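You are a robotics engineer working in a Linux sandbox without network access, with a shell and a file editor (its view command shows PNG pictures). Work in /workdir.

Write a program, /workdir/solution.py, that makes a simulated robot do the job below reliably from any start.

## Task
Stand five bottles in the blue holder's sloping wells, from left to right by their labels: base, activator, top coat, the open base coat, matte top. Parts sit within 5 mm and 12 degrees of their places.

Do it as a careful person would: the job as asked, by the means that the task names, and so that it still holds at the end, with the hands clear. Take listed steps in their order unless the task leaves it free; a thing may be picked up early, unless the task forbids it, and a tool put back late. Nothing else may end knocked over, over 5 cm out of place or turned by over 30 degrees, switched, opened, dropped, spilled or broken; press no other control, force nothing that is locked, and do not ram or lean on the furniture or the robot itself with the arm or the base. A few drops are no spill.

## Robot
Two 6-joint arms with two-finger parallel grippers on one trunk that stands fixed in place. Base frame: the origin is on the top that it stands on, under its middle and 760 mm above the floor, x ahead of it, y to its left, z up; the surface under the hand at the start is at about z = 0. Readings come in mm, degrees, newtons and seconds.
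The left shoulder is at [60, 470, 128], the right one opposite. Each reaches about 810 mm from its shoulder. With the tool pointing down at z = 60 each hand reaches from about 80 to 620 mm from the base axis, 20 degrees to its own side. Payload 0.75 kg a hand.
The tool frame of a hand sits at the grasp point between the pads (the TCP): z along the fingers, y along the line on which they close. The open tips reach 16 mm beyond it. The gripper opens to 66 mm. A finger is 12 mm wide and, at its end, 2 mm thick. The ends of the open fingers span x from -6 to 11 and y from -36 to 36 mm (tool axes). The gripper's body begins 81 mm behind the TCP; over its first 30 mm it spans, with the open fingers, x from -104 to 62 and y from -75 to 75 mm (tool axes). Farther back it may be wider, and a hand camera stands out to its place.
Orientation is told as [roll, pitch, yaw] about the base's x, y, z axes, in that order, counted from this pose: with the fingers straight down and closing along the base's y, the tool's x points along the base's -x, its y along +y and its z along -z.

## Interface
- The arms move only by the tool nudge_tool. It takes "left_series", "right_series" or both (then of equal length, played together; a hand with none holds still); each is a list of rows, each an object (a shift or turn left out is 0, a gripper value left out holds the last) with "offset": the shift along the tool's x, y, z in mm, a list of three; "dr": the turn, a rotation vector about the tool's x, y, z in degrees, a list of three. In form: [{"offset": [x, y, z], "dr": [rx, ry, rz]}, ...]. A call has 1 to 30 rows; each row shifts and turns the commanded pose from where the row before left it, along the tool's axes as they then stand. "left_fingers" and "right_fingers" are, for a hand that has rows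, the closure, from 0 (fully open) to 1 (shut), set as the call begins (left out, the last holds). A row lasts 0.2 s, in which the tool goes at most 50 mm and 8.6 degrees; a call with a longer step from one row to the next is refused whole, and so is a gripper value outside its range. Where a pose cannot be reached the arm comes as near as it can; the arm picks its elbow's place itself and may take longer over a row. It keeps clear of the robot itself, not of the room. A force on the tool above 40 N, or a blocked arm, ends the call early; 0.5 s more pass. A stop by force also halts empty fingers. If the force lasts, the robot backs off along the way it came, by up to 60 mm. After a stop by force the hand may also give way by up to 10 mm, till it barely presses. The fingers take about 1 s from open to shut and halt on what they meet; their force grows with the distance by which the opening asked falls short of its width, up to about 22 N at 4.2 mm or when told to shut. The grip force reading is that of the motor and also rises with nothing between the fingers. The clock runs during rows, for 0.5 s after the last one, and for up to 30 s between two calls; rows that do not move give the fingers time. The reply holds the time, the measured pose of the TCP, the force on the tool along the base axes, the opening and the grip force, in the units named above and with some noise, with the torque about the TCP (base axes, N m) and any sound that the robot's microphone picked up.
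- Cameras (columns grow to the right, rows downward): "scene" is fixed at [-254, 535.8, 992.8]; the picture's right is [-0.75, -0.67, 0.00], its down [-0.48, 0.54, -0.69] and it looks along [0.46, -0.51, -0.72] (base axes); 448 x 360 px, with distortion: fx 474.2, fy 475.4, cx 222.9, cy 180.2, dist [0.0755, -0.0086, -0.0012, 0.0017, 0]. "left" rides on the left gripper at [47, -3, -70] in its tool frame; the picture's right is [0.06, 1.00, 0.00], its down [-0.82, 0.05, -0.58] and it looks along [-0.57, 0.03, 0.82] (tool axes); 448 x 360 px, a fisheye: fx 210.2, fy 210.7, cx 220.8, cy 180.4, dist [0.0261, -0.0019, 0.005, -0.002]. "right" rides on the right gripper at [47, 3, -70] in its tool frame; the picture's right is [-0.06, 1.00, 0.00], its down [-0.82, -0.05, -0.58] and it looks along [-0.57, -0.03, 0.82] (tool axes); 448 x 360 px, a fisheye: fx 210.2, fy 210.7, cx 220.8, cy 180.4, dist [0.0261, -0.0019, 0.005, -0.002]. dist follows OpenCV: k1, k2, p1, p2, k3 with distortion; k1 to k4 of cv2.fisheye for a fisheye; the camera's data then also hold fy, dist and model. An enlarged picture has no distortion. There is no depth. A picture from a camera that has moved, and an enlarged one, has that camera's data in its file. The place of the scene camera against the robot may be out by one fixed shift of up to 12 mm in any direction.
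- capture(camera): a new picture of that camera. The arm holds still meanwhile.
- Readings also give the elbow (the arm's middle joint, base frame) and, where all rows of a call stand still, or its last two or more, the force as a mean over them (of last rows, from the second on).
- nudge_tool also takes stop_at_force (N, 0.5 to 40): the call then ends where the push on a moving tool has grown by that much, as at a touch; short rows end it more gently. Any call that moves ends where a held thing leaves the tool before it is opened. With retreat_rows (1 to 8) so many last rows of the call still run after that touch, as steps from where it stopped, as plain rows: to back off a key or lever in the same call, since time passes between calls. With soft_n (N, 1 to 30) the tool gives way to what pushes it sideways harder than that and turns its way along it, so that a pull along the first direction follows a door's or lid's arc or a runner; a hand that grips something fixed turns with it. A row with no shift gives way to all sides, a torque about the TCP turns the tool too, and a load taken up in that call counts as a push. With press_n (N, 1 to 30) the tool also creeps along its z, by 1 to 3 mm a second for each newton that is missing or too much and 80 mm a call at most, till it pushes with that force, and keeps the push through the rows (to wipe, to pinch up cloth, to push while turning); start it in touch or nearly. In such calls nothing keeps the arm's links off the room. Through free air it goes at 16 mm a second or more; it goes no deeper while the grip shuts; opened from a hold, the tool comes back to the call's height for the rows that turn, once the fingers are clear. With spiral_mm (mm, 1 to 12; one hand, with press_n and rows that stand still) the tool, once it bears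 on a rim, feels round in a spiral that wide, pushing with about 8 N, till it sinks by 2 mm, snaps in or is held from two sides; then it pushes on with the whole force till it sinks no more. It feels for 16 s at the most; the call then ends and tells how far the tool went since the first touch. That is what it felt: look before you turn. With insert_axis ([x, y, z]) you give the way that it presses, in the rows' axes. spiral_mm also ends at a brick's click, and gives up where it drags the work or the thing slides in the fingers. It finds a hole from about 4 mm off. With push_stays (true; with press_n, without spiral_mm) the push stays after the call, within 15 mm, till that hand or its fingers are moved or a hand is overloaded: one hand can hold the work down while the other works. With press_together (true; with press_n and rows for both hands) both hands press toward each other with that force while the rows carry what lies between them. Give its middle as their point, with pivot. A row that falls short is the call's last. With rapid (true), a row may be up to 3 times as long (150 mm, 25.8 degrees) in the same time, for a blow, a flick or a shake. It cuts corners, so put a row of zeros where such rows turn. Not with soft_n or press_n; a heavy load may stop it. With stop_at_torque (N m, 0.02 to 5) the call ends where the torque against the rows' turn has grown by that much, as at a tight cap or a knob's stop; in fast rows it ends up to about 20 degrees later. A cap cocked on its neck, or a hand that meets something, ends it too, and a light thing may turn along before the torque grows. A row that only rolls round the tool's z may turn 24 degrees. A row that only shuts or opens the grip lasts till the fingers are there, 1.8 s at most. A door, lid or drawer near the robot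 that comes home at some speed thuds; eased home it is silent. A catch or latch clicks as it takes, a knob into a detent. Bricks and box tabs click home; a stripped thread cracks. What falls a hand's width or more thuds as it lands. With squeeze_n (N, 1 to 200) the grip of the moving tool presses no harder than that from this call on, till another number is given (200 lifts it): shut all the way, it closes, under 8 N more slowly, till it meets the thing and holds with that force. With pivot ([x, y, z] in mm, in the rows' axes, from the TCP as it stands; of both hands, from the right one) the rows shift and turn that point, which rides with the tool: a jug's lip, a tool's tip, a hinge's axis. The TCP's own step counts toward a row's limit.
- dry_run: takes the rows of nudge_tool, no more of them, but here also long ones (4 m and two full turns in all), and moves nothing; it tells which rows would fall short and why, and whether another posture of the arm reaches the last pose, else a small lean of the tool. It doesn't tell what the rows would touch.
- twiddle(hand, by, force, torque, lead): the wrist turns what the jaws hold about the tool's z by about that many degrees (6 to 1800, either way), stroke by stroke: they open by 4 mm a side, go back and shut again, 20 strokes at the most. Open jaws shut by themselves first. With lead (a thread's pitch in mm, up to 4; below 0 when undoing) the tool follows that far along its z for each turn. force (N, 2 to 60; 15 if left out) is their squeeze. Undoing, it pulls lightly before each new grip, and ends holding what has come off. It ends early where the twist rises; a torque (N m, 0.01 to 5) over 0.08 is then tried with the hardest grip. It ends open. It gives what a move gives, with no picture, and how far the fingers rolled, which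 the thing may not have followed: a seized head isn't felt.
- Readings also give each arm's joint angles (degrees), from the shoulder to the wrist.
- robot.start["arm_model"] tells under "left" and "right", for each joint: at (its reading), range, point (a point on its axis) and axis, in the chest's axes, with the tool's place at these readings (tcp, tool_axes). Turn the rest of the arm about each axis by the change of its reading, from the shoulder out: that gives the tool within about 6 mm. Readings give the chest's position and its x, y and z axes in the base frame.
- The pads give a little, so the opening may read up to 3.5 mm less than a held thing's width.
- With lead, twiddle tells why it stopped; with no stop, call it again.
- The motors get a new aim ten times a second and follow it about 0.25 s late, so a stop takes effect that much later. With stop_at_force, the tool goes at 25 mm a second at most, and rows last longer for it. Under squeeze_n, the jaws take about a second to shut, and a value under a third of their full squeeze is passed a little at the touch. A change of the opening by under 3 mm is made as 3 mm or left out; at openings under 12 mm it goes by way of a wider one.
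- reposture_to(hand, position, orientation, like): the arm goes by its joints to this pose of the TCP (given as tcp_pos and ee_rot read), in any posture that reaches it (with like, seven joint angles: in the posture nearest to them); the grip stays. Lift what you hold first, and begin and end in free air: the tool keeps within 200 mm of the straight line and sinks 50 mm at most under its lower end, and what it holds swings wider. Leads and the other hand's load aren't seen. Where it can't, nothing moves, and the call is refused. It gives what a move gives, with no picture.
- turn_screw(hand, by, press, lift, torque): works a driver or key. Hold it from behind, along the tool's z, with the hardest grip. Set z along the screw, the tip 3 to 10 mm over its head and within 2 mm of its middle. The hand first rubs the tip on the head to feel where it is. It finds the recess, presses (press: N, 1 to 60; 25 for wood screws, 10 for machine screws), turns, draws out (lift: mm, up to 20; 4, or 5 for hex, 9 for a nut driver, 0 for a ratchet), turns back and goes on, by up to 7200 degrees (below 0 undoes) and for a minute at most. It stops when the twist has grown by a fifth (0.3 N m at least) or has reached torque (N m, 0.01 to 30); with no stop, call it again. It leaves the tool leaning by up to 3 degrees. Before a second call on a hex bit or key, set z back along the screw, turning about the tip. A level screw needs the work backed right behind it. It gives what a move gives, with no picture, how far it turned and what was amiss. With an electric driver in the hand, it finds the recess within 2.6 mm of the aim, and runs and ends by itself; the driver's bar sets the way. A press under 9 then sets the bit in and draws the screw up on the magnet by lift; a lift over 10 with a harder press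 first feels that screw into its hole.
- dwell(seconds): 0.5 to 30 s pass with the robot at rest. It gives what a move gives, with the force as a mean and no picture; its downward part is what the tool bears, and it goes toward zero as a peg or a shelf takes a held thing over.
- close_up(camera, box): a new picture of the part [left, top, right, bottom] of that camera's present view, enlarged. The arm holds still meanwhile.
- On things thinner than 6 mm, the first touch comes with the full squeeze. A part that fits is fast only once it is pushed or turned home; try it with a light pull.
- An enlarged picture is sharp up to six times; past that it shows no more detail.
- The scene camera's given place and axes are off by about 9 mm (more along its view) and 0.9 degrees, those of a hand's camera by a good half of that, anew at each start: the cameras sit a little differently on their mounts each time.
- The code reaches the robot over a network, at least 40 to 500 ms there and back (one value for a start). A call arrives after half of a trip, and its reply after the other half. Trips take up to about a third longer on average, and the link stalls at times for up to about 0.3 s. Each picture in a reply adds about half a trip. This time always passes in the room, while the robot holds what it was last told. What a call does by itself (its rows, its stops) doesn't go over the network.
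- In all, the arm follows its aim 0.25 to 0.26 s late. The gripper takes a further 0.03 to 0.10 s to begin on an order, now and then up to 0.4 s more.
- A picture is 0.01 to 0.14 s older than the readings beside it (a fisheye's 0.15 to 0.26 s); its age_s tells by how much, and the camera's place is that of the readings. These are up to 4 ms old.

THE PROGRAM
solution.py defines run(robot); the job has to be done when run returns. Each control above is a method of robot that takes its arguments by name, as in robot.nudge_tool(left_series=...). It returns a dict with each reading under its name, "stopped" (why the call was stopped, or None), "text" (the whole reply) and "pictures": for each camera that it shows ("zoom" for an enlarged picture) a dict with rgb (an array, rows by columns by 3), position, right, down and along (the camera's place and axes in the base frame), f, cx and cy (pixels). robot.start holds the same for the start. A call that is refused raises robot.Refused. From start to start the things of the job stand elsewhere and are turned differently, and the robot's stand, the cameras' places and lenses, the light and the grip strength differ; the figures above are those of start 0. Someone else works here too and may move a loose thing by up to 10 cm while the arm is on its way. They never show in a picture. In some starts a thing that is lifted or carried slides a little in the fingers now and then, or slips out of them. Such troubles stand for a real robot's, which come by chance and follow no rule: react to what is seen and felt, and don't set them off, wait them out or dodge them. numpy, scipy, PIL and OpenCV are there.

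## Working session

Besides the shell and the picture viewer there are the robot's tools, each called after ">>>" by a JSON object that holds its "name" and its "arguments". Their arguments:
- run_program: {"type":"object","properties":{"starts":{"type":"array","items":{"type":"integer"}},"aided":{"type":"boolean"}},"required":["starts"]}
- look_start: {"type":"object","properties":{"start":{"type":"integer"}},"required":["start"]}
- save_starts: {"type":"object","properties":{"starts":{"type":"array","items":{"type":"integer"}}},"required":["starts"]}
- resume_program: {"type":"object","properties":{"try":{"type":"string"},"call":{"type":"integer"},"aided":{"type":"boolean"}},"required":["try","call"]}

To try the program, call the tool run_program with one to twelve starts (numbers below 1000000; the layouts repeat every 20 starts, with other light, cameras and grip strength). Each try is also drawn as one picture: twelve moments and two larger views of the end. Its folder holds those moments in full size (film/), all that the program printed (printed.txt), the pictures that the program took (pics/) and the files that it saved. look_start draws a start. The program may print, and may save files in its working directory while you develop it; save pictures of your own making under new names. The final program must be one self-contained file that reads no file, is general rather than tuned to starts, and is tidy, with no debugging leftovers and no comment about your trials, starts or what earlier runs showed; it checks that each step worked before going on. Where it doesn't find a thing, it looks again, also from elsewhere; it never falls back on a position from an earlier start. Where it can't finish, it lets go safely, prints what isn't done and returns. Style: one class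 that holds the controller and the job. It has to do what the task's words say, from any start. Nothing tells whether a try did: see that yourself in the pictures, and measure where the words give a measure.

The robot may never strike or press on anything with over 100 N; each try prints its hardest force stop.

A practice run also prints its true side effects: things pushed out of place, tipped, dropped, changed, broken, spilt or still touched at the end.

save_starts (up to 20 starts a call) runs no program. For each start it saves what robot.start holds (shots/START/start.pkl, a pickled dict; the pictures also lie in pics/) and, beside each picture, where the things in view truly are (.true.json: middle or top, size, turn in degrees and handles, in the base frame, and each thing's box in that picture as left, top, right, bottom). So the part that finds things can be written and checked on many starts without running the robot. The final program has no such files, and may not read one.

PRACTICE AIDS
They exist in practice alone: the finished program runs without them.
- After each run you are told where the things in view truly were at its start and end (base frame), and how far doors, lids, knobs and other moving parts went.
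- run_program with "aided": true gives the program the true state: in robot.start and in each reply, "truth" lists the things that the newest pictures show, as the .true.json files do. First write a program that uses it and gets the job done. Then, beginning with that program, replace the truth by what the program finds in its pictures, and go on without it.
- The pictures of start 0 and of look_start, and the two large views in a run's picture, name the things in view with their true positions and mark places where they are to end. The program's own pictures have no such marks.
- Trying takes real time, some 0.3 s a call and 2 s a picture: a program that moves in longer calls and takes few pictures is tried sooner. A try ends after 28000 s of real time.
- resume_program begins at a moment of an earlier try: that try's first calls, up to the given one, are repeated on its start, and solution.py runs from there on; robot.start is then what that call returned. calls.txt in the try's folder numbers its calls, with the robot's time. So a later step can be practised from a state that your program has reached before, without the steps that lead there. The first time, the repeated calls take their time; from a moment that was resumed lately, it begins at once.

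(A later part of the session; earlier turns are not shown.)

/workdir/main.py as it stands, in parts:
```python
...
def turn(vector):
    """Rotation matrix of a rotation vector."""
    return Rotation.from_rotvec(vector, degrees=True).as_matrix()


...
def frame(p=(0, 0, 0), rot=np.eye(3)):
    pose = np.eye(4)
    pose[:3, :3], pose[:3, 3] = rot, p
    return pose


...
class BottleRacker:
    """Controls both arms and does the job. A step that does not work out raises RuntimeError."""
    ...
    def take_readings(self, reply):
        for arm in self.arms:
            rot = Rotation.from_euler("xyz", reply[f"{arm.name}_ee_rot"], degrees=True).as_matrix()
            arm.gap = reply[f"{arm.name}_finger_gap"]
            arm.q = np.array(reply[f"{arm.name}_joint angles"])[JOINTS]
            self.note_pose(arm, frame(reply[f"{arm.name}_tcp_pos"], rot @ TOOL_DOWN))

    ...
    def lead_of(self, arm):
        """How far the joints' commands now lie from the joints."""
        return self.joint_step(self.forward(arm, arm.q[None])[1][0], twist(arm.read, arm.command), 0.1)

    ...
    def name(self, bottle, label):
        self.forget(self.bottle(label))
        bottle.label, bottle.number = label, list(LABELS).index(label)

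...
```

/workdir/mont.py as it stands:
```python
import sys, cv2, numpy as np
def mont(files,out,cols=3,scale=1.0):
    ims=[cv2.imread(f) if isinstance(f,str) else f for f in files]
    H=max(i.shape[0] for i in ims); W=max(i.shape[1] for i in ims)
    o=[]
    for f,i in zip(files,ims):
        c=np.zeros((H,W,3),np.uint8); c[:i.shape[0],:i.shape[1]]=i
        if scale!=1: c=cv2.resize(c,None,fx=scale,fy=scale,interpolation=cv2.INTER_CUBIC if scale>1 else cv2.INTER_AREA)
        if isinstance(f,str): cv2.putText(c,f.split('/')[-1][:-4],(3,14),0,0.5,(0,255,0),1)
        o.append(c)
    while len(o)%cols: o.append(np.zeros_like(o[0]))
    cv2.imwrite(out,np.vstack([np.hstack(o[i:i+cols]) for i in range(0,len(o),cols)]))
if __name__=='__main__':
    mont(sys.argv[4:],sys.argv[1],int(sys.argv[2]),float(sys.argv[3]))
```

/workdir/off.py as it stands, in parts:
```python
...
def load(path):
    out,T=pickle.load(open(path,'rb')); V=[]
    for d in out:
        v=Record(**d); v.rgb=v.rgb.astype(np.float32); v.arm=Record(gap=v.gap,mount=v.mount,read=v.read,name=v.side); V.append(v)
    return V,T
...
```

```bash
cd /workdir && cat runs/012_start300/printed.txt | head -20; cut -c1-220 runs/012_start300/dev.txt
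```

```text
Traceback (most recent call last):
  File "solution.py", line 1204, in run
    try: Dev(robot).run()
         ~~~~~~~~~~~~~~^^
  File "solution.py", line 1115, in run
    if label in self.undone() and not self.attempt(label, self.rack, label):
                                      ~~~~~~~~~~~~^^^^^^^^^^^^^^^^^^^^^^^^^
  File "solution.py", line 1199, in attempt
    r=super().attempt(what,step,*a)
  File "solution.py", line 1102, in attempt
    step(*arguments)
    ~~~~^^^^^^^^^^^^
  File "solution.py", line 1197, in rack
    def rack(self,label): P('==',label,self.N()); return super().rack(label)
                                                         ~~~~~~~~~~~~^^^^^^^
  File "solution.py", line 1074, in rack
   finger 0.96 [3.87 4.3  4.04]
== base 4
   travel 6 left [300. 130. 200.] ax[ 0.42 -0.07 -0.91] True err [ 0.3 -0.5 -1.1  0.2  0.4 -0. ] lean [0. 0.]
   spot_holder 7 (array([426., -24.,  30.]), 0)
     holderfit 8 0.94 [-11.3   7.9  12.2  -2.2  -1.5  -0.5] [414.7 -16.1  42.2]
   travel 11 right [ 175. -130.  175.] ax[ 0.34  0.   -0.94] True err [ 0.6  2.3 -0.4  0.2  0.7  0.2] lean [0. 0.]
   spots 12 o0.97(294,-136) o0.95(549,-259) d0.94(207,-1) o0.85(438,-259) p0.84(216,-52) p0.82(234,80) o0.71(363,-64) p0.64(306,149) o0.56(501,-313)
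   travel 15 left [175. 130. 175.] ax[ 0.34  0.   -0.94] True err [ 1.8 -1.1  0.5 -0.2  0.3  0. ] lean [0.06 2.7 ]
   spots 16 p0.95(312,137) d0.91(207,-10) p0.87(234,68) o0.86(291,-154) p0.76(216,-64)
  inspect 16 [207.   -1.   14.3]
   travel 18 left [140.5 -12.7 125.4] ax[ 0.63  0.11 -0.77] True err [-1.3  0.1  0.8 -0.1  0.2 -0. ] lean [0.06 2.7 ]
   spots 19 p0.98(213,-64) d0.93(204,-10) p0.67(231,59)
     fit 20 pale 1 0.68 [ 1.1  0.4  2.5 -0.1 -0.2  0. ] [205.1  -9.6   2.5] ax[-0.  0.  1.]
     fit 20 dark 1 0.78 [ 1.8  0.5  2.6  0.2 -1.9  0. ] [205.8  -9.5   2.6] ax[-0.03 -0.    1.  ]
     fit 20 open 1 0.83 [ 1.5  0.5  3.1  0.2 -2.3  0. ] [205.5  -9.5   3.1] ax[-0.04 -0.    1.  ]
     colours pale False band [107  66  37] sh [12 15 13] cap [21 17 20]
     colours dark True band [108  66  36] sh [13 16 14] cap [21 16 19]
     colours open False band [107  66  37] sh [13 16 14] cap [21 16 19]
     read matte top [0.48 0.47 0.44 0.43 0.84] yaw -47
  inspect 20 [216.  -52.   14.3]
   travel 22 left [149.5 -63.7 125.4] ax[ 0.63  0.11 -0.77] True err [-0.2 -0.3  2.1 -0.1 -0.1  0.1] lean [-1.83  2.83]
   spots 23 d0.97(204,-10) p0.97(207,-64)
     fit 24 pale 1 0.76 [ 5.8  1.4 -1.5 -0.2  1.8  0. ] [212.8 -62.6  -1.5] ax[0.03 0.   1.  ]
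     fit 24 dark 1 0.76 [ 6.4  1.5 -0.8  0.1 -0.6  0. ] [213.4 -62.5  -0.8] ax[-0.01 -0.    1.  ]
     fit 24 open 1 0.88 [ 6.2  1.4 -0.6  0.1 -0.7  0. ] [213.2 -62.6  -0.6] ax[-0.01 -0.    1.  ]
     colours pale True band [113  68  37] sh [115 100  92] cap [27 22 23]
     colours dark False band [113  68  38] sh [116 101  93] cap [27 23 23]
     colours open False band [113  68  38] sh [116 101  93] cap [28 23 23]
     read None [0.33 0.3  0.38 0.34 0.33] yaw -90
   travel 27 right [ 161.5 -101.   125.4] ax[ 0.53  0.37 -0.77] True err [ 0.7 -1.8 -0.5 -0.3  0.5 -0.1] lean [0. 0.]
   spots 28 p0.96(219,-49) d0.92(210,2)
     fit 29 pale 1 0.82 [ 1.4  1.   0.8 -0.6 -0.3  0. ] [220.4 -48.    0.8] ax[-0.01  0.01  1.  ]
     fit 29 dark 1 0.75 [ 2.4  1.8  0.6  0.7 -2.   0. ] [221.4 -47.2   0.6] ax[-0.04 -0.01  1.  ]
     fit 29 open 1 0.86 [ 2.1  1.7  0.9  1.  -2.   0. ] [221.1 -47.3   0.9] ax[-0.04 -0.02  1.  ]
     colours pale True band [135  84  42] sh [159 143 132] cap [26 22 22]
     colours dark False band [138  84  43] sh [159 143 132] cap [26 23 22]
     colours open False band [138  84  42] sh [159 143 132] cap [26 23 22]
     read None [0.3  0.22 0.33 0.24 0.24] yaw -90
   travel 31 right [164.4  -8.1 125.4] ax[ 0.53 -0.37 -0.77] True err [ 1.9 -1.  -1.   0.1 -0.  -0.4] lean [ 0.45 -0.45]
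   spots 32 d0.98(207,2) p0.92(216,-49)
     fit 33 pale 1 0.89 [ 4.  -2.7 -1.2  0.   0.8  0. ] [220.  -51.7  -1.2] ax[ 0.01 -0.    1.  ]
     fit 33 dark 1 0.82 [ 4.4 -3.1 -0.7 -1.4 -0.9  0. ] [220.4 -52.1  -0.7] ax[-0.02  0.02  1.  ]
     fit 33 open 1 0.83 [ 4.3 -2.9 -0.4 -1.4 -1.   0. ] [220.3 -51.9  -0.4] ax[-0.02  0.02  1.  ]
     colours pale True band [105  65  36] sh [164 151 139] cap [26 20 21]
     colours dark False band [107  66  36] sh [161 148 136] cap [27 21 22]
     colours open False band [107  66  36] sh [161 148 136] cap [27 21 22]
     read activator [0.33 0.93 0.36 0.44 0.46] yaw -104
  inspect 33 [234.   68.   14.3]
   travel 35 right [167.5  56.3 125.4] ax[ 0.63  0.11 -0.77] True err [ 1.2 -0.1 12.   1.3  0.1 -0.2] lean [-0.3  -0.62]
   spots 36 p0.98(240,80) d0.72(213,8)
     fit 37 pale 1 0.86 [ 0.3  1.7  1.1  0.1 -0.9  0. ] [240.3  81.7   1.1] ax[-0.02 -0.    1.  ]
     fit 37 dark 1 0.75 [ 0.9  1.9  1.6  0.7 -3.   0. ] [240.9  81.9   1.6] ax[-0.05 -0.01  1.  ]
     fit 37 open 1 0.80 [ 0.9  1.9  1.6  0.7 -3.   0. ] [240.9  81.9   1.6] ax[-0.05 -0.01  1.  ]
     colours pale True band [114  67  38] sh [110  94  87] cap [28 23 23]
     colours dark False band [115  69  38] sh [110  94  87] cap [28 23 24]
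     colours open False band [115  69  38] sh [110  94  87] cap [28 23 24]
     read None [0.39 0.34 0.34 0.36 0.38] yaw -90
   travel 39 right [204.7  41.2 135.9] ax[ 0.32  0.38 -0.87] True err [-1.   0.5  1.1  0.2  0.  -0.1] lean [ 0.55 -0.29]
   spots 40 p0.83(237,80) o0.57(231,17)
     fit 41 pale 1 0.91 [ 1.1  3.9  1.   0.6 -0.3  0. ] [238.1  83.9   1. ] ax[-0.   -0.01  1.  ]
     fit 41 dark 1 0.86 [ 1.2  3.9  1.8  1.6 -1.1  0. ] [238.2  83.9   1.8] ax[-0.02 -0.03  1.  ]
     fit 41 open 1 0.96 [ 1.2  4.   1.7  1.6 -1.2  0. ] [238.2  84.    1.7] ax[-0.02 -0.03  1.  ]
     colours pale True band [142  91  51] sh [178 161 148] cap [37 30 30]
     colours dark False band [147  93  52] sh [177 160 148] cap [36 30 30]
     colours open False band [147  93  52] sh [177 160 148] cap [36 30 30]
     read base [0.89 0.36 0.34 0.47 0.37] yaw -18
  inspect 41 [ 294.  -136.    14.3]
   travel 43 right [ 227.5 -147.7  125.4] ax[ 0.63  0.11 -0.77] True err [ 0.   1.4 -1.8 -0.4  0.3  0.4] lean [0.62 0.4 ]
   spots 44 o0.99(291,-139)
     fit 45 pale 1 0.59 [ 0.7  0.8  1.8 -0.5  0.4  0. ] [ 291.7 -138.2    1.8] ax[0.01 0.01 1.  ]
     fit 45 dark 1 0.66 [ 1.7  0.9  1.6 -0.2 -1.5  0. ] [ 292.7 -138.1    1.6] ax[-0.03  0.    1.  ]
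     fit 45 open 1 0.83 [ 1.7  0.9  1.7 -0.2 -1.5  0. ] [ 292.7 -138.1    1.7] ax[-0.03  0.    1.  ]
     colours dark False band [126  78  42] sh [19 24 22] cap [147 137 138]
     colours open True band [127  78  42] sh [19 24 22] cap [147 137 138]
     read base coat [0.65 0.42 0.62 0.79 0.4 ] yaw -94
  inspect 45 [312.  137.   14.3]
   travel 48 left [245.5 125.3 125.4] ax[ 0.63  0.11 -0.77] True err [-0.8 -0.  -2.5 -0.3  0.6  0.1] lean [-0.    2.69]
   spots 49 p0.98(306,137)
     fit 50 pale 1 0.90 [ 0.5  0.4  0.5 -0.1  0.7  0. ] [306.5 137.4   0.5] ax[0.01 0.   1.  ]
     fit 50 dark 1 0.82 [ 1.2  0.6  0.8  0.4 -1.2  0. ] [307.2 137.6   0.8] ax[-0.02 -0.01  1.  ]
     fit 50 open 1 0.91 [ 1.3  0.6  0.8  0.5 -1.2  0. ] [307.3 137.6   0.8] ax[-0.02 -0.01  1.  ]
     colours pale True band [155  95  54] sh [158 143 130] cap [34 30 30]
     colours dark False band [156  97  55] sh [160 144 133] cap [34 29 29]
     colours open False band [156  96  55] sh [160 145 133] cap [34 29 29]
     read top coat [0.41 0.43 0.9  0.61 0.41] yaw -51
  plan base [237.5  82.4   0.4] ax[ 0. -0.  1.] 116 [('left', 32, 42), ('left', 16, 42), ('left', 40, 36)] 0.8s
   travel 52 left [185.3  49.8 121.7] ax[ 0.57  0.35 -0.74] True err [ 0.9  0.9  0.9 -0.3  0.2 -0. ] lean [0.63 2.43]
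     fit 53 pale 1 0.89 [  0.4 -13.   -0.3  -0.2  -0.9  -0. ] [237.9  69.4   0.1] ax[-0.02  0.    1.  ]
     read base [0.9  0.37 0.38 0.49 0.39] yaw -19
    glide 54 err [-1.4  0.4  0.6 -0.   0.3 -0.1] F [-1.1, 0.9, 1.2] gap 34.0
     fit 55 pale 1 0.76 [-1.6  0.5 -0.   0.   0.4  0. ] [234.4  70.4  -0.7] ax[ 0.01 -0.    1.  ]
     read base [0.89 0.35 0.36 0.48 0.38] yaw -19
    glide 56 err [ 1.   0.9  0.1  0.  -0.1 -0.2] F [-1.0, -1.6, 1.6] gap 34.0
     fit 57 pale 1 0.74 [ 0.2  0.6 -0.8 -0.6  1.   0. ] [235.1  70.9  -1.5] ax[0.02 0.01 1.  ]
     read base [0.88 0.36 0.38 0.53 0.38] yaw -20
    glide 58 err [-1.   0.1  2.9 -0.2  0.  -0.3] F [0.3, -3.0, -0.9] gap 34.0
     fit 59 pale 1 0.86 [-0.5 -0.3  0.7  0.2 -0.3 -0. ] [235.7  71.2  -0.5] ax[-0.01 -0.    1.  ]
     read base [0.89 0.35 0.37 0.51 0.38] yaw -20
    glide 60 err [-0.3 -1.4  4.2 -0.4 -0.3 -0.1] F [1.0, -2.8, -1.1] gap 34.0
     fit 61 pale 1 0.87 [-0.5 -0.2  0.   0.1 -0.   0. ] [234.9  70.8  -0.5] ax[-0. -0.  1.]
     read base [0.89 0.35 0.37 0.51 0.38] yaw -20
    glide 62 err [-0.1  1.3 -1.5 -0.1  0.1 -0. ] F [0.3, 1.1, -1.2] gap 34.0
     fit 63 pale 1 0.68 [ 1.   0.3 -0.8 -0.4  0.4 -0. ] [235.9  71.1  -1.3] ax[0.01 0.01 1.  ]
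     read base [0.89 0.37 0.38 0.53 0.38] yaw -20
    glide 65 err [ 1.1 -0.9  3.2 -0.4  0.1  0.2] F [-1.1, 0.1, -2.8] gap 15.6
     fit 66 pale 1 0.78 [ 0.3 -0.6  0.5  0.7  0.7  0. ] [235.5  71.8  41. ] ax[ 0.01 -0.02  1.  ]
   travel 68 left [341.8  74.4 122. ] ax[ 0.67 -0.11 -0.73] True err [ 0.2 -1.3  1.2 -0.4 -0.   0.2] lean [1.43 2.98]
     fit 69 pale 1 0.77 [ 0.3 -0.2 -0.2 -0.3 -0.  -0. ] [349.2  75.2  60.2] ax[-0. -0.  1.]
     holderfit 69 0.95 [-8.4 -1.3 -2.1  1.3  0.  -1.1] [402.  -11.   31.5]
     REL [-50.5   2.9   5.9] [-24.3   1.3]
  insert spin -8
    glide 70 err [ 2.1  2.2 -2.   0.5  0.   0.1] F [-2.6, 2.5, -0.5] gap 15.6
     fit 71 pale 1 0.72 [-0.   0.2  0.   0.3 -0.1 -0.1] [397.7  67.2  56.2] ax[ 0.42 -0.01  0.91]
     holderfit 71 0.87 [11.2  5.8 -0.7  0.1 -1.2  1.5] [413.3  -7.3  32.8]
     REL [-13.   -8.1  19.9] [ 1.  -0.3]
    glide 72 err [ 0.3 -0.   0.9  0.  -0.1  0.1] F [0.5, -0.2, 1.2] gap 15.6
     fit 73 pale 1 0.81 [ 0.  -0.1  0.  -0.1  0.   0.1] [406.6  75.5  52.7] ax[0.42 0.   0.91]
     holderfit 73 0.87 [-0.1  0.2  0.4 -0.4  0.1 -0.5] [411.5  -7.3  33.5]
     REL [-2.7  0.1 20.5] [-0.  0.]
    glide 74 err [ 1.1  1.2  1.6 -0.2 -0.3 -0. ] F [0.6, -1.6, 1.9] gap 15.6
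     fit 75 pale 1 0.76 [ 0.  -0.  -0.   0.1  0.  -0. ] [400.3  75.2  39.1] ax[ 0.43 -0.01  0.9 ]
     holderfit 75 0.85 [-0.4 -0.2 -0.2  0.1 -0.1  0.1] [411.3  -7.   32.7]
     REL [-2.4 -0.4  5.9] [ 0.4 -0.2]
    glide 76 err [-0.5 -0.1  1.  -0.3 -0.2 -0. ] F [2.0, -3.0, 0.1] gap 15.6
     fit 77 pale 1 0.72 [-0.  -0.  -0.1 -0.   0.   0. ] [399.1  76.3  33.2] ax[ 0.43 -0.01  0.9 ]
     holderfit 77 0.91 [-0.2 -0.   0.4  0.  -0.   0. ] [411.   -7.1  33.2]
     REL [-0.5  0.8 -0.3] [ 0.2 -0.2]
    glide 78 err [-0.5 -0.1  0.6  0.1  0.1 -0.2] F [2.3, -4.4, -0.7] gap 15.6
     fit 79 pale 1 0.75 [ 0.1 -0.2 -0.  -0.1 -0.1  0.1] [396.   75.6  24.5] ax[0.42 0.   0.91]
     holderfit 79 0.85 [-0.2 -0.4 -0.2  0.1  0.1 -0. ] [410.7  -7.5  33.1]
     REL [ 0.6  0.5 -9.4] [-0.4  0.4]
    glide 80 err [-0.4 -0.1  2.1  0.1  0.   0.1] F [1.0, 0.2, 0.8] gap 15.6
     fit 81 pale 1 0.80 [ 0.   0.  -0.  -0.1 -0.1  0. ] [393.   75.7  16.4] ax[ 0.42 -0.    0.91]
     holderfit 81 0.92 [-0.3  0.1 -0.  -0.1  0.1  0.1] [410.5  -7.5  33.2]
     REL [  1.6   0.6 -17.7] [-0.2 -0. ]
    glide 83 err [ 0.1  1.5 -2.4  0.1  0.2  0.1] F [1.6, -1.7, -1.1] gap 29.9
     holderfit 84 0.82 [ 0.6  0.1  0.7 -0.3 -0.2 -0.2] [411.1  -7.3  33.8]
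     fit 84 pale 1 0.86 [ 1.6  0.3 -0.9  0.3 -0.3 -0.2] [392.6  76.2  13.8] ax[ 0.42 -0.01  0.91]
== activator 84
  plan activator [221.7 -51.7  -0.5] ax[ 0. -0.  1.] 45 [('right', 120, 42), ('right', 112, 42), ('right', 104, 42)] 0.8s
   travel 88 right [ 252.5 -105.   120.9] ax[-0.33  0.58 -0.74] True err [ 1.2 -0.9 -2.3 -0.2  0.4 -0.5] lean [2.08 0.94]
     fit 89 pale 1 0.78 [-7.1  4.6  3.4  0.7  1.3  0. ] [214.6 -47.1   2.9] ax[ 0.02 -0.01  1.  ]
     read None [0.19 0.27 0.22 0.25 0.21] yaw -104
    glide 90 err [ 0.1 -1.9 -0.6  0.1  0.5 -0. ] F [0.4, 0.3, 1.6] gap 34.0
     fit 91 pale 1 0.76 [ 1.  -0.9  0.3  0.1  0.1 -0. ] [218.3 -49.5   1.7] ax[ 0. -0.  1.]
     read None [0.2  0.27 0.22 0.24 0.23] yaw -104
    glide 92 err [-1.1 -0.9 -1.8 -0.   0.1  0. ] F [-1.8, -2.1, 0.3] gap 34.0
     fit 93 pale 1 0.70 [-0.  -0.3  0.2 -0.  -0.1 -0. ] [218.3 -50.    1.8] ax[-0.  0.  1.]
     read None [0.2  0.27 0.22 0.24 0.23] yaw -104
    glide 94 err [-1.5 -1.5 -1.8 -0.4  0.2  0. ] F [-0.9, -0.7, 0.5] gap 34.0
     fit 95 pale 1 0.72 [-0.3  0.7 -2.2 -1.2 -0.8 -0. ] [217.9 -49.2  -0.3] ax[-0.01  0.02  1.  ]
     read None [0.22 0.27 0.23 0.29 0.24] yaw -104
    glide 96 err [ 0.4  2.   1.9  0.3 -0.3  0. ] F [-0.8, -2.7, 0.1] gap 34.0
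     fit 97 pale 1 0.82 [ 0.3 -0.   0.8  0.3  0.2 -0. ] [217.4 -47.9   0.6] ax[ 0.   -0.01  1.  ]
     read None [0.19 0.27 0.23 0.28 0.25] yaw -104
    glide 98 err [-0.2 -0.8  0.5  0.3 -0.2  0.5] F [-0.6, -2.0, 0.7] gap 34.0
     fit 99 pale 1 0.77 [-0.4  0.1 -0.4 -0.1 -0.1 -0. ] [217.2 -48.1   0.2] ax[-0.  0.  1.]
     read None [0.2  0.28 0.23 0.29 0.25] yaw -104
    glide 101 err [ 1.   1.8  7.5  1.1 -0.7 -0. ] F [0.1, 0.4, -2.2] gap 16.3
     fit 102 pale 1 0.86 [-0.1  2.1  0.1 -0.3  0.1  0. ] [215.8 -50.5  37.5] ax[0.01 0.02 1.  ]
   travel 105 right [367.5  31.6 119.2] ax[ 0.57  0.35 -0.74] True err [ 1.1 -1.   0.5 -0.1 -0.2 -0.1] lean [1.55 0.34]
     fit 106 pale 1 0.74 [ 0.  -0.2 -0.  -0.2 -0.1  0. ] [371.4  35.3  59.9] ax[0. 0. 1.]
     holderfit 106 0.84 [-0.3 10.4 -2.6  0.6  0.4  1.3] [410.4   3.6  30.7]
     REL [-58.1  -8.8   4.5] [-24.5   0.7]
  insert spin 32
    glide 107 err [ 1.1 -0.8  2.3  0.  -0.7 -0.3] F [-3.5, -4.6, -1.6] gap 16.3
     fit 108 pale 1 0.83 [-0.1  0.1  0.3  0.4 -0.  -0.2] [427.7  44.5  50.5] ax[0.43 0.   0.9 ]
     holderfit 108 0.79 [ 2.1 -1.4  0.2  0.4  0.5  0. ] [413.1   1.4  31.4]
     REL [-5.2  1.8 18.5] [0.2 0.1]
    glide 109 err [-0.7  0.1  9.4  0.7 -0.6  0.2] F [4.7, 5.2, -0.1] gap 16.3
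     fit 110 pale 1 0.77 [ 0.1  0.  -0.3 -0.2 -0.1  0.1] [426.3  41.4  29.9] ax[0.43 0.02 0.9 ]
     holderfit 110 0.85 [-0.5  0.5 -0.3 -0.2 -0.4  0.1] [413.3   1.4  31.1]
     REL [ 2.  -1.4 -0.4] [1.  0.6]
    glide 111 err [-1.4  0.9  4.2  0.2 -0.4 -0. ] F [4.4, 6.0, -0.6] gap 16.3
     fit 112 pale 1 0.80 [-0.  -0.   0.1  0.2  0.  -0.1] [426.4  41.4  35.4] ax[0.43 0.01 0.9 ]
     holderfit 112 0.80 [ 0.2 -0.4 -0.   0.3 -0.8  0. ] [413.1   1.2  31.2]
     REL [ 0.3 -1.3  4.2] [1.3 0.3]
    glide 113 err [ 0.8 -0.2  1.8  0.3 -0.1 -0. ] F [4.5, 5.4, -0.4] gap 16.3
     fit 114 pale 1 0.79 [ 0.   0.1 -0.1 -0.  -0.   0. ] [421.2  41.8  31.6] ax[0.42 0.01 0.91]
     holderfit 114 0.67 [-0.2  0.5  0.3 -0.7  0.7 -0.1] [412.1   1.4  32.2]
     REL [-2. -1. -1.] [-0.7 -0.3]
    glide 115 err [-0.9 -0.3  0.4  0.   0.3 -0.2] F [-2.7, -3.5, -0.8] gap 16.3
     fit 116 pale 1 0.74 [-0.1  0.1  0.   0.1  0.1 -0.1] [420.6  43.3  22.7] ax[0.42 0.   0.91]
     holderfit 116 0.84 [ 0.3 -0.1 -0.4 -0.   0.3 -0.1] [413.    1.9  31. ]
     REL [ 0.1  0.1 -9.1] [-0.6 -0.1]
    glide 117 err [ 0.2 -1.   1.9  0.   0.1 -0.1] F [-0.4, 0.6, 1.0] gap 16.3
     fit 118 pale 1 0.70 [ 0.1 -0.1 -0.  -0.1 -0.1  0. ] [417.4  43.6  14.2] ax[0.42 0.01 0.91]
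     holderfit 118 0.85 [-0.2  0.2  0.2 -0.1  0.2 -0.1] [413.1   2.1  31. ]
     REL [  0.6   0.2 -18.2] [-0.5  0.1]
    glide 120 err [ 2.4 -0.3 -1.3  0.2 -0.  -0.1] F [3.6, 4.5, -0.7] gap 30.3
     holderfit 121 0.63 [-0.   0.8  0.6  0.  -0.6  0.1] [413.2   3.   31.5]
     fit 121 pale 1 0.78 [ 1.1  0.1 -1.3  0.   0.  -0. ] [416.3  44.3  11.8] ax[0.42 0.   0.91]
== top coat 121
  plan top coat [308.  137.5   1.2] ax[ 0. -0.  1.] 148 [('left', 40, 42), ('right', 40, 42), ('right', 32, 42)] 0.9s
   travel 124 left [260.9  98.  122.6] ax[ 0.51  0.43 -0.74] True err [ 0.3 -0.5  0.9 -0.2  0.1  0. ] lean [0.06 3.11]
     fit 125 pale 1 0.88 [ 3.3  4.  -1.3  0.2  0.  -0. ] [311.3 141.6  -0.1] ax[ 0. -0.  1.]
     read top coat [0.57 0.41 0.78 0.63 0.41] yaw -52
    glide 126 err [ 1.9  2.7 -1.3  0.7  0.2 -0. ] F [1.0, -0.6, 0.8] gap 33.7
     fit 127 pale 1 0.87 [-1.8 -0.1  0.2 -0.1  0.4  0. ] [309.6 141.    0. ] ax[0.01 0.   1.  ]
     read top coat [0.56 0.41 0.81 0.65 0.4 ] yaw -51
    glide 128 err [ 0.2  0.4 -0.6  0.1  0.3  0.4] F [-0.7, -0.3, 1.2] gap 33.7
     fit 129 pale 1 0.81 [-1.3 -0.1 -0.2  0.   0.1 -0. ] [308.8 141.1  -0. ] ax[ 0. -0.  1.]
     read top coat [0.56 0.4  0.81 0.67 0.4 ] yaw -51
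    glide 130 err [-0.9 -0.3 -1.  -0.1  0.1  0.1] F [-0.6, -0.2, 1.2] gap 33.7
     fit 131 pale 1 0.87 [ 0.2  0.2  0.3  0.   0.  -0. ] [309.1 141.3   0.3] ax[ 0. -0.  1.]
     read top coat [0.56 0.39 0.81 0.65 0.39] yaw -52
    glide 133 err [ 0.2 -2.3  6.2 -1.1 -0.3 -0.4] F [0.3, -0.7, -2.4] gap 15.6
     fit 134 pale 1 0.81 [ 0.7  0.5 -1.2 -1.1  0.8  0. ] [309.5 145.   38.2] ax[0.02 0.   1.  ]
   travel 136 left [344.3   1.7 119.3] ax[ 0.69  0.01 -0.73] True err [ 0.2 -1.1  3.1 -0.7 -0.3 -0. ] lean [0.5  2.67]
     fit 137 pale 1 0.66 [ 0.2  0.1 -0.2  0.1 -0.  -0. ] [349.8   4.3  56.1] ax[ 0.   -0.01  1.  ]
     holderfit 137 0.93 [ -7.  -14.3   1.2   0.5   0.   -2. ] [405.4 -11.4  32.9]
     REL [-49.7  14.6   2.2] [-24.   -0.2]
  insert spin 0
    glide 138 err [ 1.2  0.2  1.3 -0.1 -0.1 -0.1] F [-2.8, 4.6, -1.8] gap 15.6
     fit 139 pale 1 0.76 [ 0.   0.   0.  -0.  -0.1  0. ] [399.5 -11.8  52.4] ax[ 0.42 -0.01  0.91]
     holderfit 139 0.67 [ 5.9  5.5  1.3  0.6 -0.4  1.8] [411.3  -6.6  34.4]
     REL [-7.6 -4.9 16.5] [ 0.3 -0.2]
    glide 140 err [-0.8 -1.4  0.3 -0.1 -0.1 -0.1] F [-3.3, 5.0, -1.7] gap 15.6
     fit 141 pale 1 0.80 [ 0.  -0.2  0.  -0.1 -0.   0.1] [407.2  -5.8  54.9] ax[0.42 0.01 0.91]
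     holderfit 141 0.84 [ 1.5 -0.6 -2.3 -0.6 -0.9 -0.3] [412.3  -8.   32.1]
     REL [-3.2  2.  23.8] [ 1.  -0.3]
    glide 142 err [ 0.7  2.1  6.5 -0.8 -0.3  0.3] F [3.4, -6.0, 0.2] gap 15.6
     fit 143 pale 1 0.72 [ 0.   0.2 -0.1  0.1  0.  -0.1] [399.7  -8.   33.8] ax[ 0.43 -0.02  0.9 ]
     holderfit 143 0.80 [-0.5 -0.4 -0.  -0.  -0.5 -0.2] [410.6  -7.6  32.3]
     REL [ 0.3 -0.4  1.9] [ 0.7 -1. ]
    glide 144 err [ 0.2  0.6  2.1  0.  -0.2 -0.1] F [4.5, -6.3, -0.2] gap 15.6
     fit 145 pale 1 0.70 [-0. -0. -0.  0. -0. -0.] [396.7  -8.   32.1] ax[0.43 0.   0.91]
     holderfit 145 0.79 [-0.3 -0.1  0.2 -0.2  0.  -0.2] [409.8  -7.6  32.6]
     REL [-0.8 -0.4 -1. ] [0.1 0. ]
    glide 146 err [ 0.1  0.2  0.6 -0.2  0.2  0.2] F [3.3, -5.5, -0.9] gap 15.6
     fit 147 pale 1 0.66 [ 0.   0.1 -0.   0.1 -0.  -0. ] [393.6  -7.   24.1] ax[ 0.42 -0.01  0.91]
     holderfit 147 0.77 [ 0.3 -0.1 -0.1 -0.1  0.6 -0.1] [410.1  -7.6  32.5]
     REL [-0.5  0.6 -9.7] [-0.8 -0.4]
    glide 148 err [ 0.9 -0.6  5.9 -0.3 -0.3 -0. ] F [0.4, -0.4, 0.9] gap 15.6
     fit 149 pale 1 0.80 [ 0.   0.  -0.1  0.  -0.  -0. ] [391.1  -6.2  11.9] ax[ 0.43 -0.01  0.9 ]
     holderfit 149 0.77 [-0.1  0.2 -0.8  0.2 -0.6 -0.1] [410.5  -7.4  31.6]
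     REL [  1.3   1.  -21. ] [ 0.8 -0. ]
    glide 151 err [-1.5  0.6 -7.3  0.4  0.5 -0.2] F [0.9, -1.4, -1.1] gap 29.6
     holderfit 152 0.77 [-0.3  0.1  0.3  0.3 -0.2  0.3] [409.9  -7.4  32. ]
     fit 152 pale 1 0.80 [ 0.9  0.5 -0.2 -0.1 -0.2  0. ] [389.8  -7.3  13.2] ax[0.42 0.   0.91]
== base coat 152
  plan base coat [ 289.3 -137.6   -0. ] ax[0. 0. 1.] 118 [('right', 8, 42), ('right', 0, 42), ('right', 16, 42)] 0.8s
   travel 155 right [ 228.4 -146.2  117.3] ax[ 0.66  0.09 -0.74] True err [ 1.2  1.3 -0.7 -0.4  0.3 -0.4] lean [1.12 0.47]
     fit 156 open 1 0.83 [ 1.5 -0.2  0.4 -0.6  1.1 -0. ] [ 290.8 -137.8    0.4] ax[0.02 0.01 1.  ]
     read base coat [0.68 0.46 0.64 0.84 0.41] yaw -94
    glide 157 err [ 1.7  0.4  0.5 -0.1 -0.1 -0.2] F [-0.9, -1.6, -0.3] gap 34.0
     fit 158 open 1 0.84 [ 0.5 -0.8  0.1  0.1 -0.2 -0. ] [ 293.5 -137.5    1.8] ax[-0. -0.  1.]
     read base coat [0.65 0.45 0.63 0.85 0.4 ] yaw -94
    glide 159 err [ 0.5  0.3 -0.2  0.1 -0.2 -0.1] F [0.3, -2.0, 1.5] gap 34.0
     fit 160 open 1 0.72 [ 0.6 -0.3  1.2  0.2 -2.6 -0. ] [ 293.9 -138.     2.9] ax[-0.05 -0.    1.  ]
     read base coat [0.62 0.44 0.6  0.85 0.41] yaw -94
    glide 161 err [-1.2  0.3  0.2 -0.   0.2 -0. ] F [-0.3, 0.8, 1.1] gap 34.0
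     fit 162 open 1 0.71 [-0.  -0.1 -0.1  0.1 -0.1 -0. ] [ 291.2 -138.4    2.4] ax[-0. -0.  1.]
     read base coat [0.61 0.44 0.58 0.85 0.41] yaw -94
    glide 164 err [ 0.9 -0.4  1.9  0.3 -0.1  0.2] F [0.5, -0.1, -2.4] gap 11.6
     fit 165 open 1 0.86 [-0.1 -0.7 -0.6 -0.3  2.7 -0. ] [ 290.1 -138.9   44.7] ax[0.05 0.01 1.  ]
   travel 167 right [365.6 -51.5 113.5] ax[ 0.64  0.28 -0.71] True err [ 0.7  0.4  3.1  0.4 -0.1  0. ] lean [2.59 1.47]
     fit 168 open 1 0.66 [ 1.5  0.7  0.1  0.8 -1.8  0. ] [371.9 -49.2  56.5] ax[-0.03 -0.01  1.  ]
     holderfit 168 0.88 [-2.4 10.9 -1.9 -0.4  2.3  0.3] [407.1   3.1  30. ]
     REL [-54.3 -11.1   1.9] [-27.8  -0.8]
  insert spin 24
    glide 169 err [ 0.2 -1.1  1.  -0.2 -0.1 -0.3] F [-2.5, -3.2, -0.7] gap 11.6
     fit 170 open 1 0.79 [-0.1 -0.3  0.9  0.2 -0.6 -0.1] [429.4 -37.1  52.9] ax[ 0.41 -0.    0.91]
     holderfit 170 0.67 [ 1.7 -0.5 -1.1 -0.4 -1.3  1. ] [412.    3.2  31.1]
     REL [-4.3  0.4 21.3] [ 0.7 -1.1]
    glide 171 err [ 0.1 -0.8  0.6  0.1  0.1 -0.2] F [0.4, 0.8, 0.8] gap 11.6
     fit 172 open 1 0.69 [ 0.   0.2 -0.6 -0.1  0.4  0. ] [424.7 -36.4  38.9] ax[0.43 0.01 0.9 ]
     holderfit 172 0.73 [ 0.1  0.1 -0.8  0.2 -0.5  0.1] [410.5   3.8  31.4]
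     REL [-1.9  0.8  7.4] [0.7 0.4]
    glide 173 err [-0.  -0.8  5.9  0.2 -0.5  0. ] F [2.8, 4.5, -2.3] gap 11.6
     fit 174 open 1 0.56 [-0.9 -0.3 -0.3 -0.7  1.8  0.3] [420.2 -37.6  26.9] ax[0.46 0.03 0.89]
     fit 174 open 30 0.56 [-17.7  -7.9   2.1  -8.4  19.9   3.7] [420.3 -37.6  26.9] ax[0.46 0.02 0.89]
     holderfit 174 0.73 [ 1.3 -0.4  0.2  0.8  0.3 -0.6] [411.3   3.1  31.7]
     REL [-1.4  0.3 -5.2] [2.1 1.8]
    glide 175 err [ 0.6  0.1  2.   0.4 -0.5  0. ] F [3.5, 3.5, -0.7] gap 11.6
     fit 176 open 1 0.60 [ 0.1 -0.2 -0.1 -0.3 -0.   0.1] [418.3 -39.7  20.8] ax[0.43 0.02 0.9 ]
```

View /workdir/runs/012_start300/film.png

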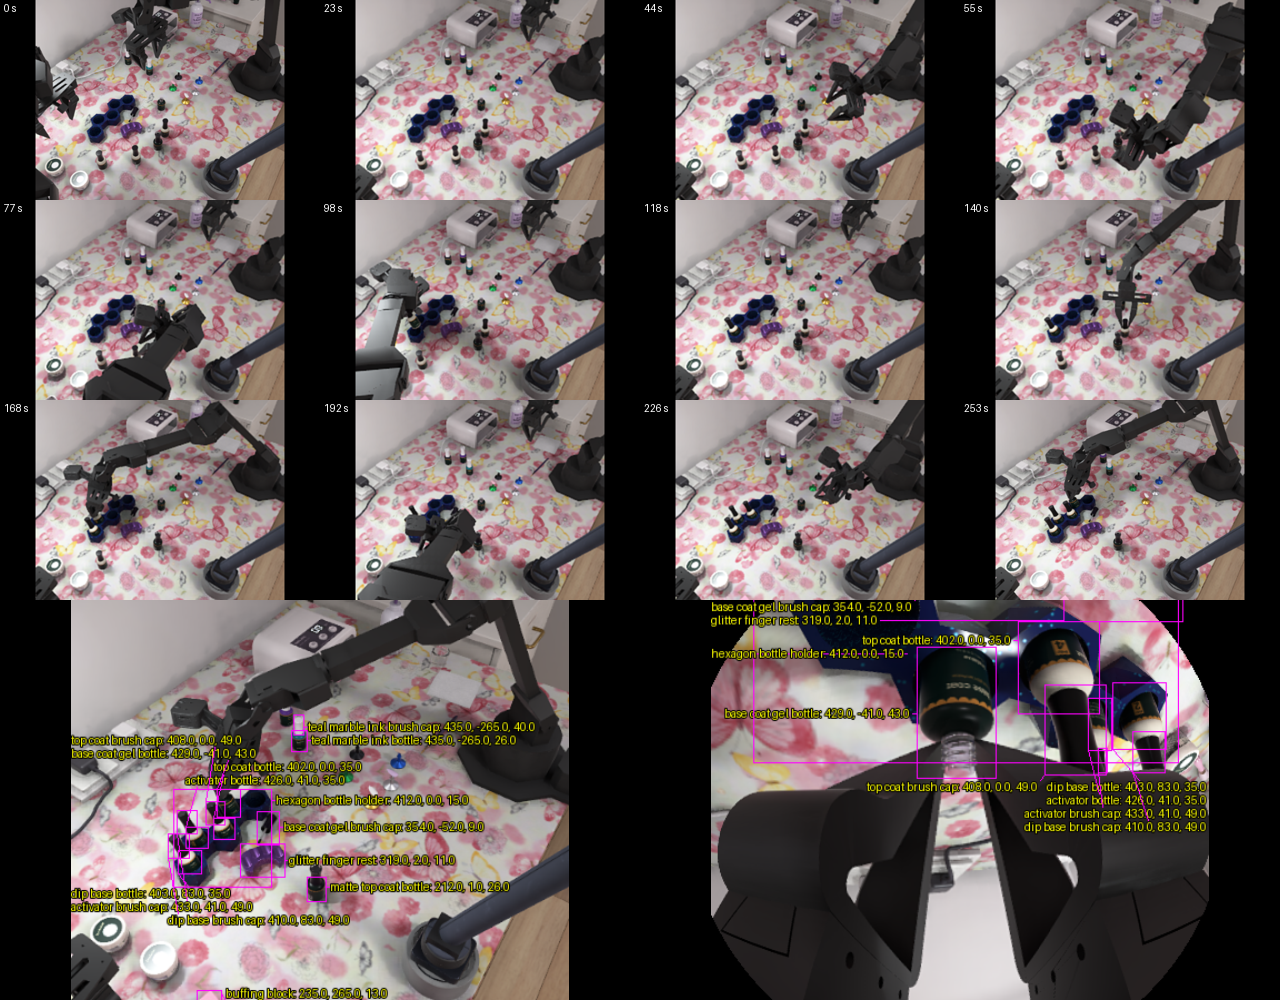

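```bash
cd /workdir && R=runs/012_start300; python3 mont.py v/a.png 4 0.8 $R/fit156.jpg $R/fit160.jpg $R/fit165.jpg $R/fit168.jpg $R/fit172.jpg $R/fit174.jpg $R/fit069.jpg $R/fit114.jpg
cat > t10.py <<'E'
import pickle,sys
exec(open('main.py').read())
np.set_printoptions(suppress=True,linewidth=200,precision=2)
L=pickle.load(open(sys.argv[1]+'/log.pkl','rb')); lo,hi=int(sys.argv[2]),int(sys.argv[3])
J=BottleRacker(Record(start=L[0][2]))
for i,(n,k,r) in enumerate(L[1:],1):
    if n!='nudge_tool': continue
    a=J.arms['right_series' in k]; q0=a.q.copy(); l0=J.lead_of(a)
    for row in k[a.name+'_series']: a.command=a.command@frame(row['offset'],turn(row['dr']))
    J.take_readings(r)
    if lo<=i<=hi: print(i,a.name[0],len(k[a.name+'_series']),'dq',a.q-q0,'lead',J.lead_of(a),'gap',a.gap)
E
python3 t10.py $R 85 152
```

```text
85 l 17 dq [-24.83 -54.    38.65  13.14  28.67 -23.34] lead [ 0.29  0.05 -0.04 -0.15  0.48  0.44] gap 66.0
87 r 30 dq [  14.57   37.45   -8.84   48.12  -29.49 -131.74] lead [-0.18  0.64 -0.67  0.21  0.45 -0.07] gap 34.0
88 r 1 dq [-0.05  0.06 -0.06  0.1   0.11 -0.17] lead [-0.13  0.58 -0.62  0.11  0.34  0.1 ] gap 34.0
90 r 9 dq [ 5.87  6.36  0.71  6.18 -7.86 -2.67] lead [-0.13  0.55  0.31  0.43  0.03 -0.2 ] gap 34.0
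92 r 7 dq [ 1.46  2.66 -0.33  2.38 -2.   -1.67] lead [-0.01  0.61 -0.29  0.65 -0.22 -0.43] gap 34.0
94 r 4 dq [ 0.72  0.99 -0.07  1.22 -1.11 -1.08] lead [ 0.06  0.6  -0.06  0.41 -0.19  0.  ] gap 34.0
96 r 3 dq [ 0.76  0.26  0.   -2.1  -0.59  2.33] lead [ 0.22  0.51 -0.47 -0.14 -0.36  0.34] gap 34.0
98 r 3 dq [ 0.06  0.01 -0.36  0.26 -0.11  0.38] lead [ 0.05  0.38 -0.24  0.56 -0.21 -0.35] gap 34.0
100 r 7 dq [ 0.01  0.   -0.03  0.01 -0.03 -0.29] lead [-0.11  0.38  0.12  0.55 -0.18 -0.06] gap 16.3
101 r 7 dq [ 0.   -4.11 -2.79 -5.84  4.94  8.71] lead [-0.11 -0.89 -0.43  0.24  0.24 -0.06] gap 16.3
104 r 30 dq [ 12.5   11.58 -29.78 -83.48  -6.87 146.93] lead [ 0.14  0.53 -0.73 -0.07  0.37  0.12] gap 16.3
105 r 8 dq [ 0.26  3.24  2.73 -5.04 -4.22  7.41] lead [ 0.01  0.47  0.31 -0.11 -0.21  0.11] gap 16.3
107 r 12 dq [-14.81  20.02 -39.92  42.97  26.02 -35.62] lead [-0.06 -0.04  0.28 -0.13 -0.34  0.08] gap 16.3
109 r 4 dq [-0.   -0.01  3.65 -0.08 -2.95  0.04] lead [ 0.08 -1.83  1.01 -0.04 -0.67 -0.13] gap 16.3
111 r 4 dq [ 0.02 -0.93  0.91 -0.05 -0.68 -0.21] lead [ 0.3  -2.03  1.16 -0.32 -0.78  0.21] gap 16.3
113 r 3 dq [ 0.76 -1.5   3.66 -1.15 -2.98  0.62] lead [ 0.1  -2.1   1.22 -0.03 -0.94  0.02] gap 16.3
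115 r 4 dq [ 0.14  0.8   0.    0.01 -0.28  0.11] lead [ 0.1   0.02  0.25  0.22 -0.64  0.17] gap 16.3
117 r 3 dq [ 0.18  0.28  1.06  0.24 -0.94  0.18] lead [ 0.07 -0.18  1.22  0.2  -0.65 -0.01] gap 16.3
119 r 7 dq [ 0.01 -0.04  0.4   0.15 -0.01  0.09] lead [ 0.06 -0.29  0.8  -0.06 -0.62 -0.01] gap 30.3
120 r 7 dq [-0.02 -6.51  3.69 -0.15  3.    0.03] lead [-0.31 -1.81  1.1   0.09 -0.43 -0.04] gap 30.3
122 r 21 dq [-23.24 -71.02  66.14  -3.46  26.09   5.79] lead [ 0.38  0.19  0.14 -0.44  0.35  0.76] gap 66.0
124 l 15 dq [ 49.76  57.83 -37.58 -37.67   4.52  97.87] lead [ 0.18  0.16 -0.29  0.08  0.28  0.24] gap 33.7
126 l 9 dq [-4.37  0.06  8.27 -2.16 -9.51  2.49] lead [-0.25  0.31  0.29 -0.04 -0.27 -0.33] gap 33.7
128 l 8 dq [-1.92  0.48  2.96 -1.14 -3.45  0.25] lead [-0.31  0.4   0.01  0.38 -0.11 -0.45] gap 33.7
130 l 3 dq [-0.77  0.35  0.62 -0.08 -0.89 -0.02] lead [-0.17  0.46  0.08  0.39 -0.21 -0.25] gap 33.7
132 l 7 dq [-0.01  0.01  0.08  0.01 -0.04 -0.03] lead [-0.17  0.46 -0.01  0.37 -0.13 -0.22] gap 15.6
133 l 7 dq [-0.08 -3.35 -2.73  0.92  5.69 -4.47] lead [-0.08 -1.25 -0.39  0.29  0.05 -0.57] gap 15.6
136 l 15 dq [  1.61   8.2  -16.58  -7.71 -17.73 -31.61] lead [-0.16  0.14 -0.28 -0.07 -0.5  -0.09] gap 15.6
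138 l 12 dq [-14.24  16.22 -36.36  31.5   15.49 -34.34] lead [-0.28  0.23 -0.52  0.33  0.16 -0.4 ] gap 15.6
140 l 2 dq [-0.72  0.52 -1.35 -0.64  1.48  0.8 ] lead [-0.13  0.5  -1.09 -0.07  0.37 -0.05] gap 15.6
142 l 5 dq [ 0.99 -0.72  5.52 -1.06 -4.65  1.65] lead [-0.01 -2.35  1.43  0.09 -1.18  0.27] gap 15.6
144 l 3 dq [ 0.2  -1.76  3.78 -0.25 -2.86  1.48] lead [ 0.07 -2.26  1.28 -0.16 -1.    0.09] gap 15.6
146 l 4 dq [ 0.39 -0.67  2.82 -0.61 -2.17  0.7 ] lead [-0.04 -2.29  1.29  0.23 -1.05  0.17] gap 15.6
148 l 3 dq [-0.16  0.32  1.47  0.91 -1.31  0.19] lead [-0.16  0.04  0.77  0.24 -0.68 -0.03] gap 15.6
150 l 7 dq [-0.02  0.09  0.25  0.03 -0.23 -0.02] lead [-0.15 -0.04  0.51  0.2  -0.44 -0.02] gap 29.6
151 l 7 dq [ 1.21 -3.38 -3.34  0.07  6.23 -0.44] lead [-0.01 -1.9   0.1   0.53 -0.25 -0.44] gap 29.6
```

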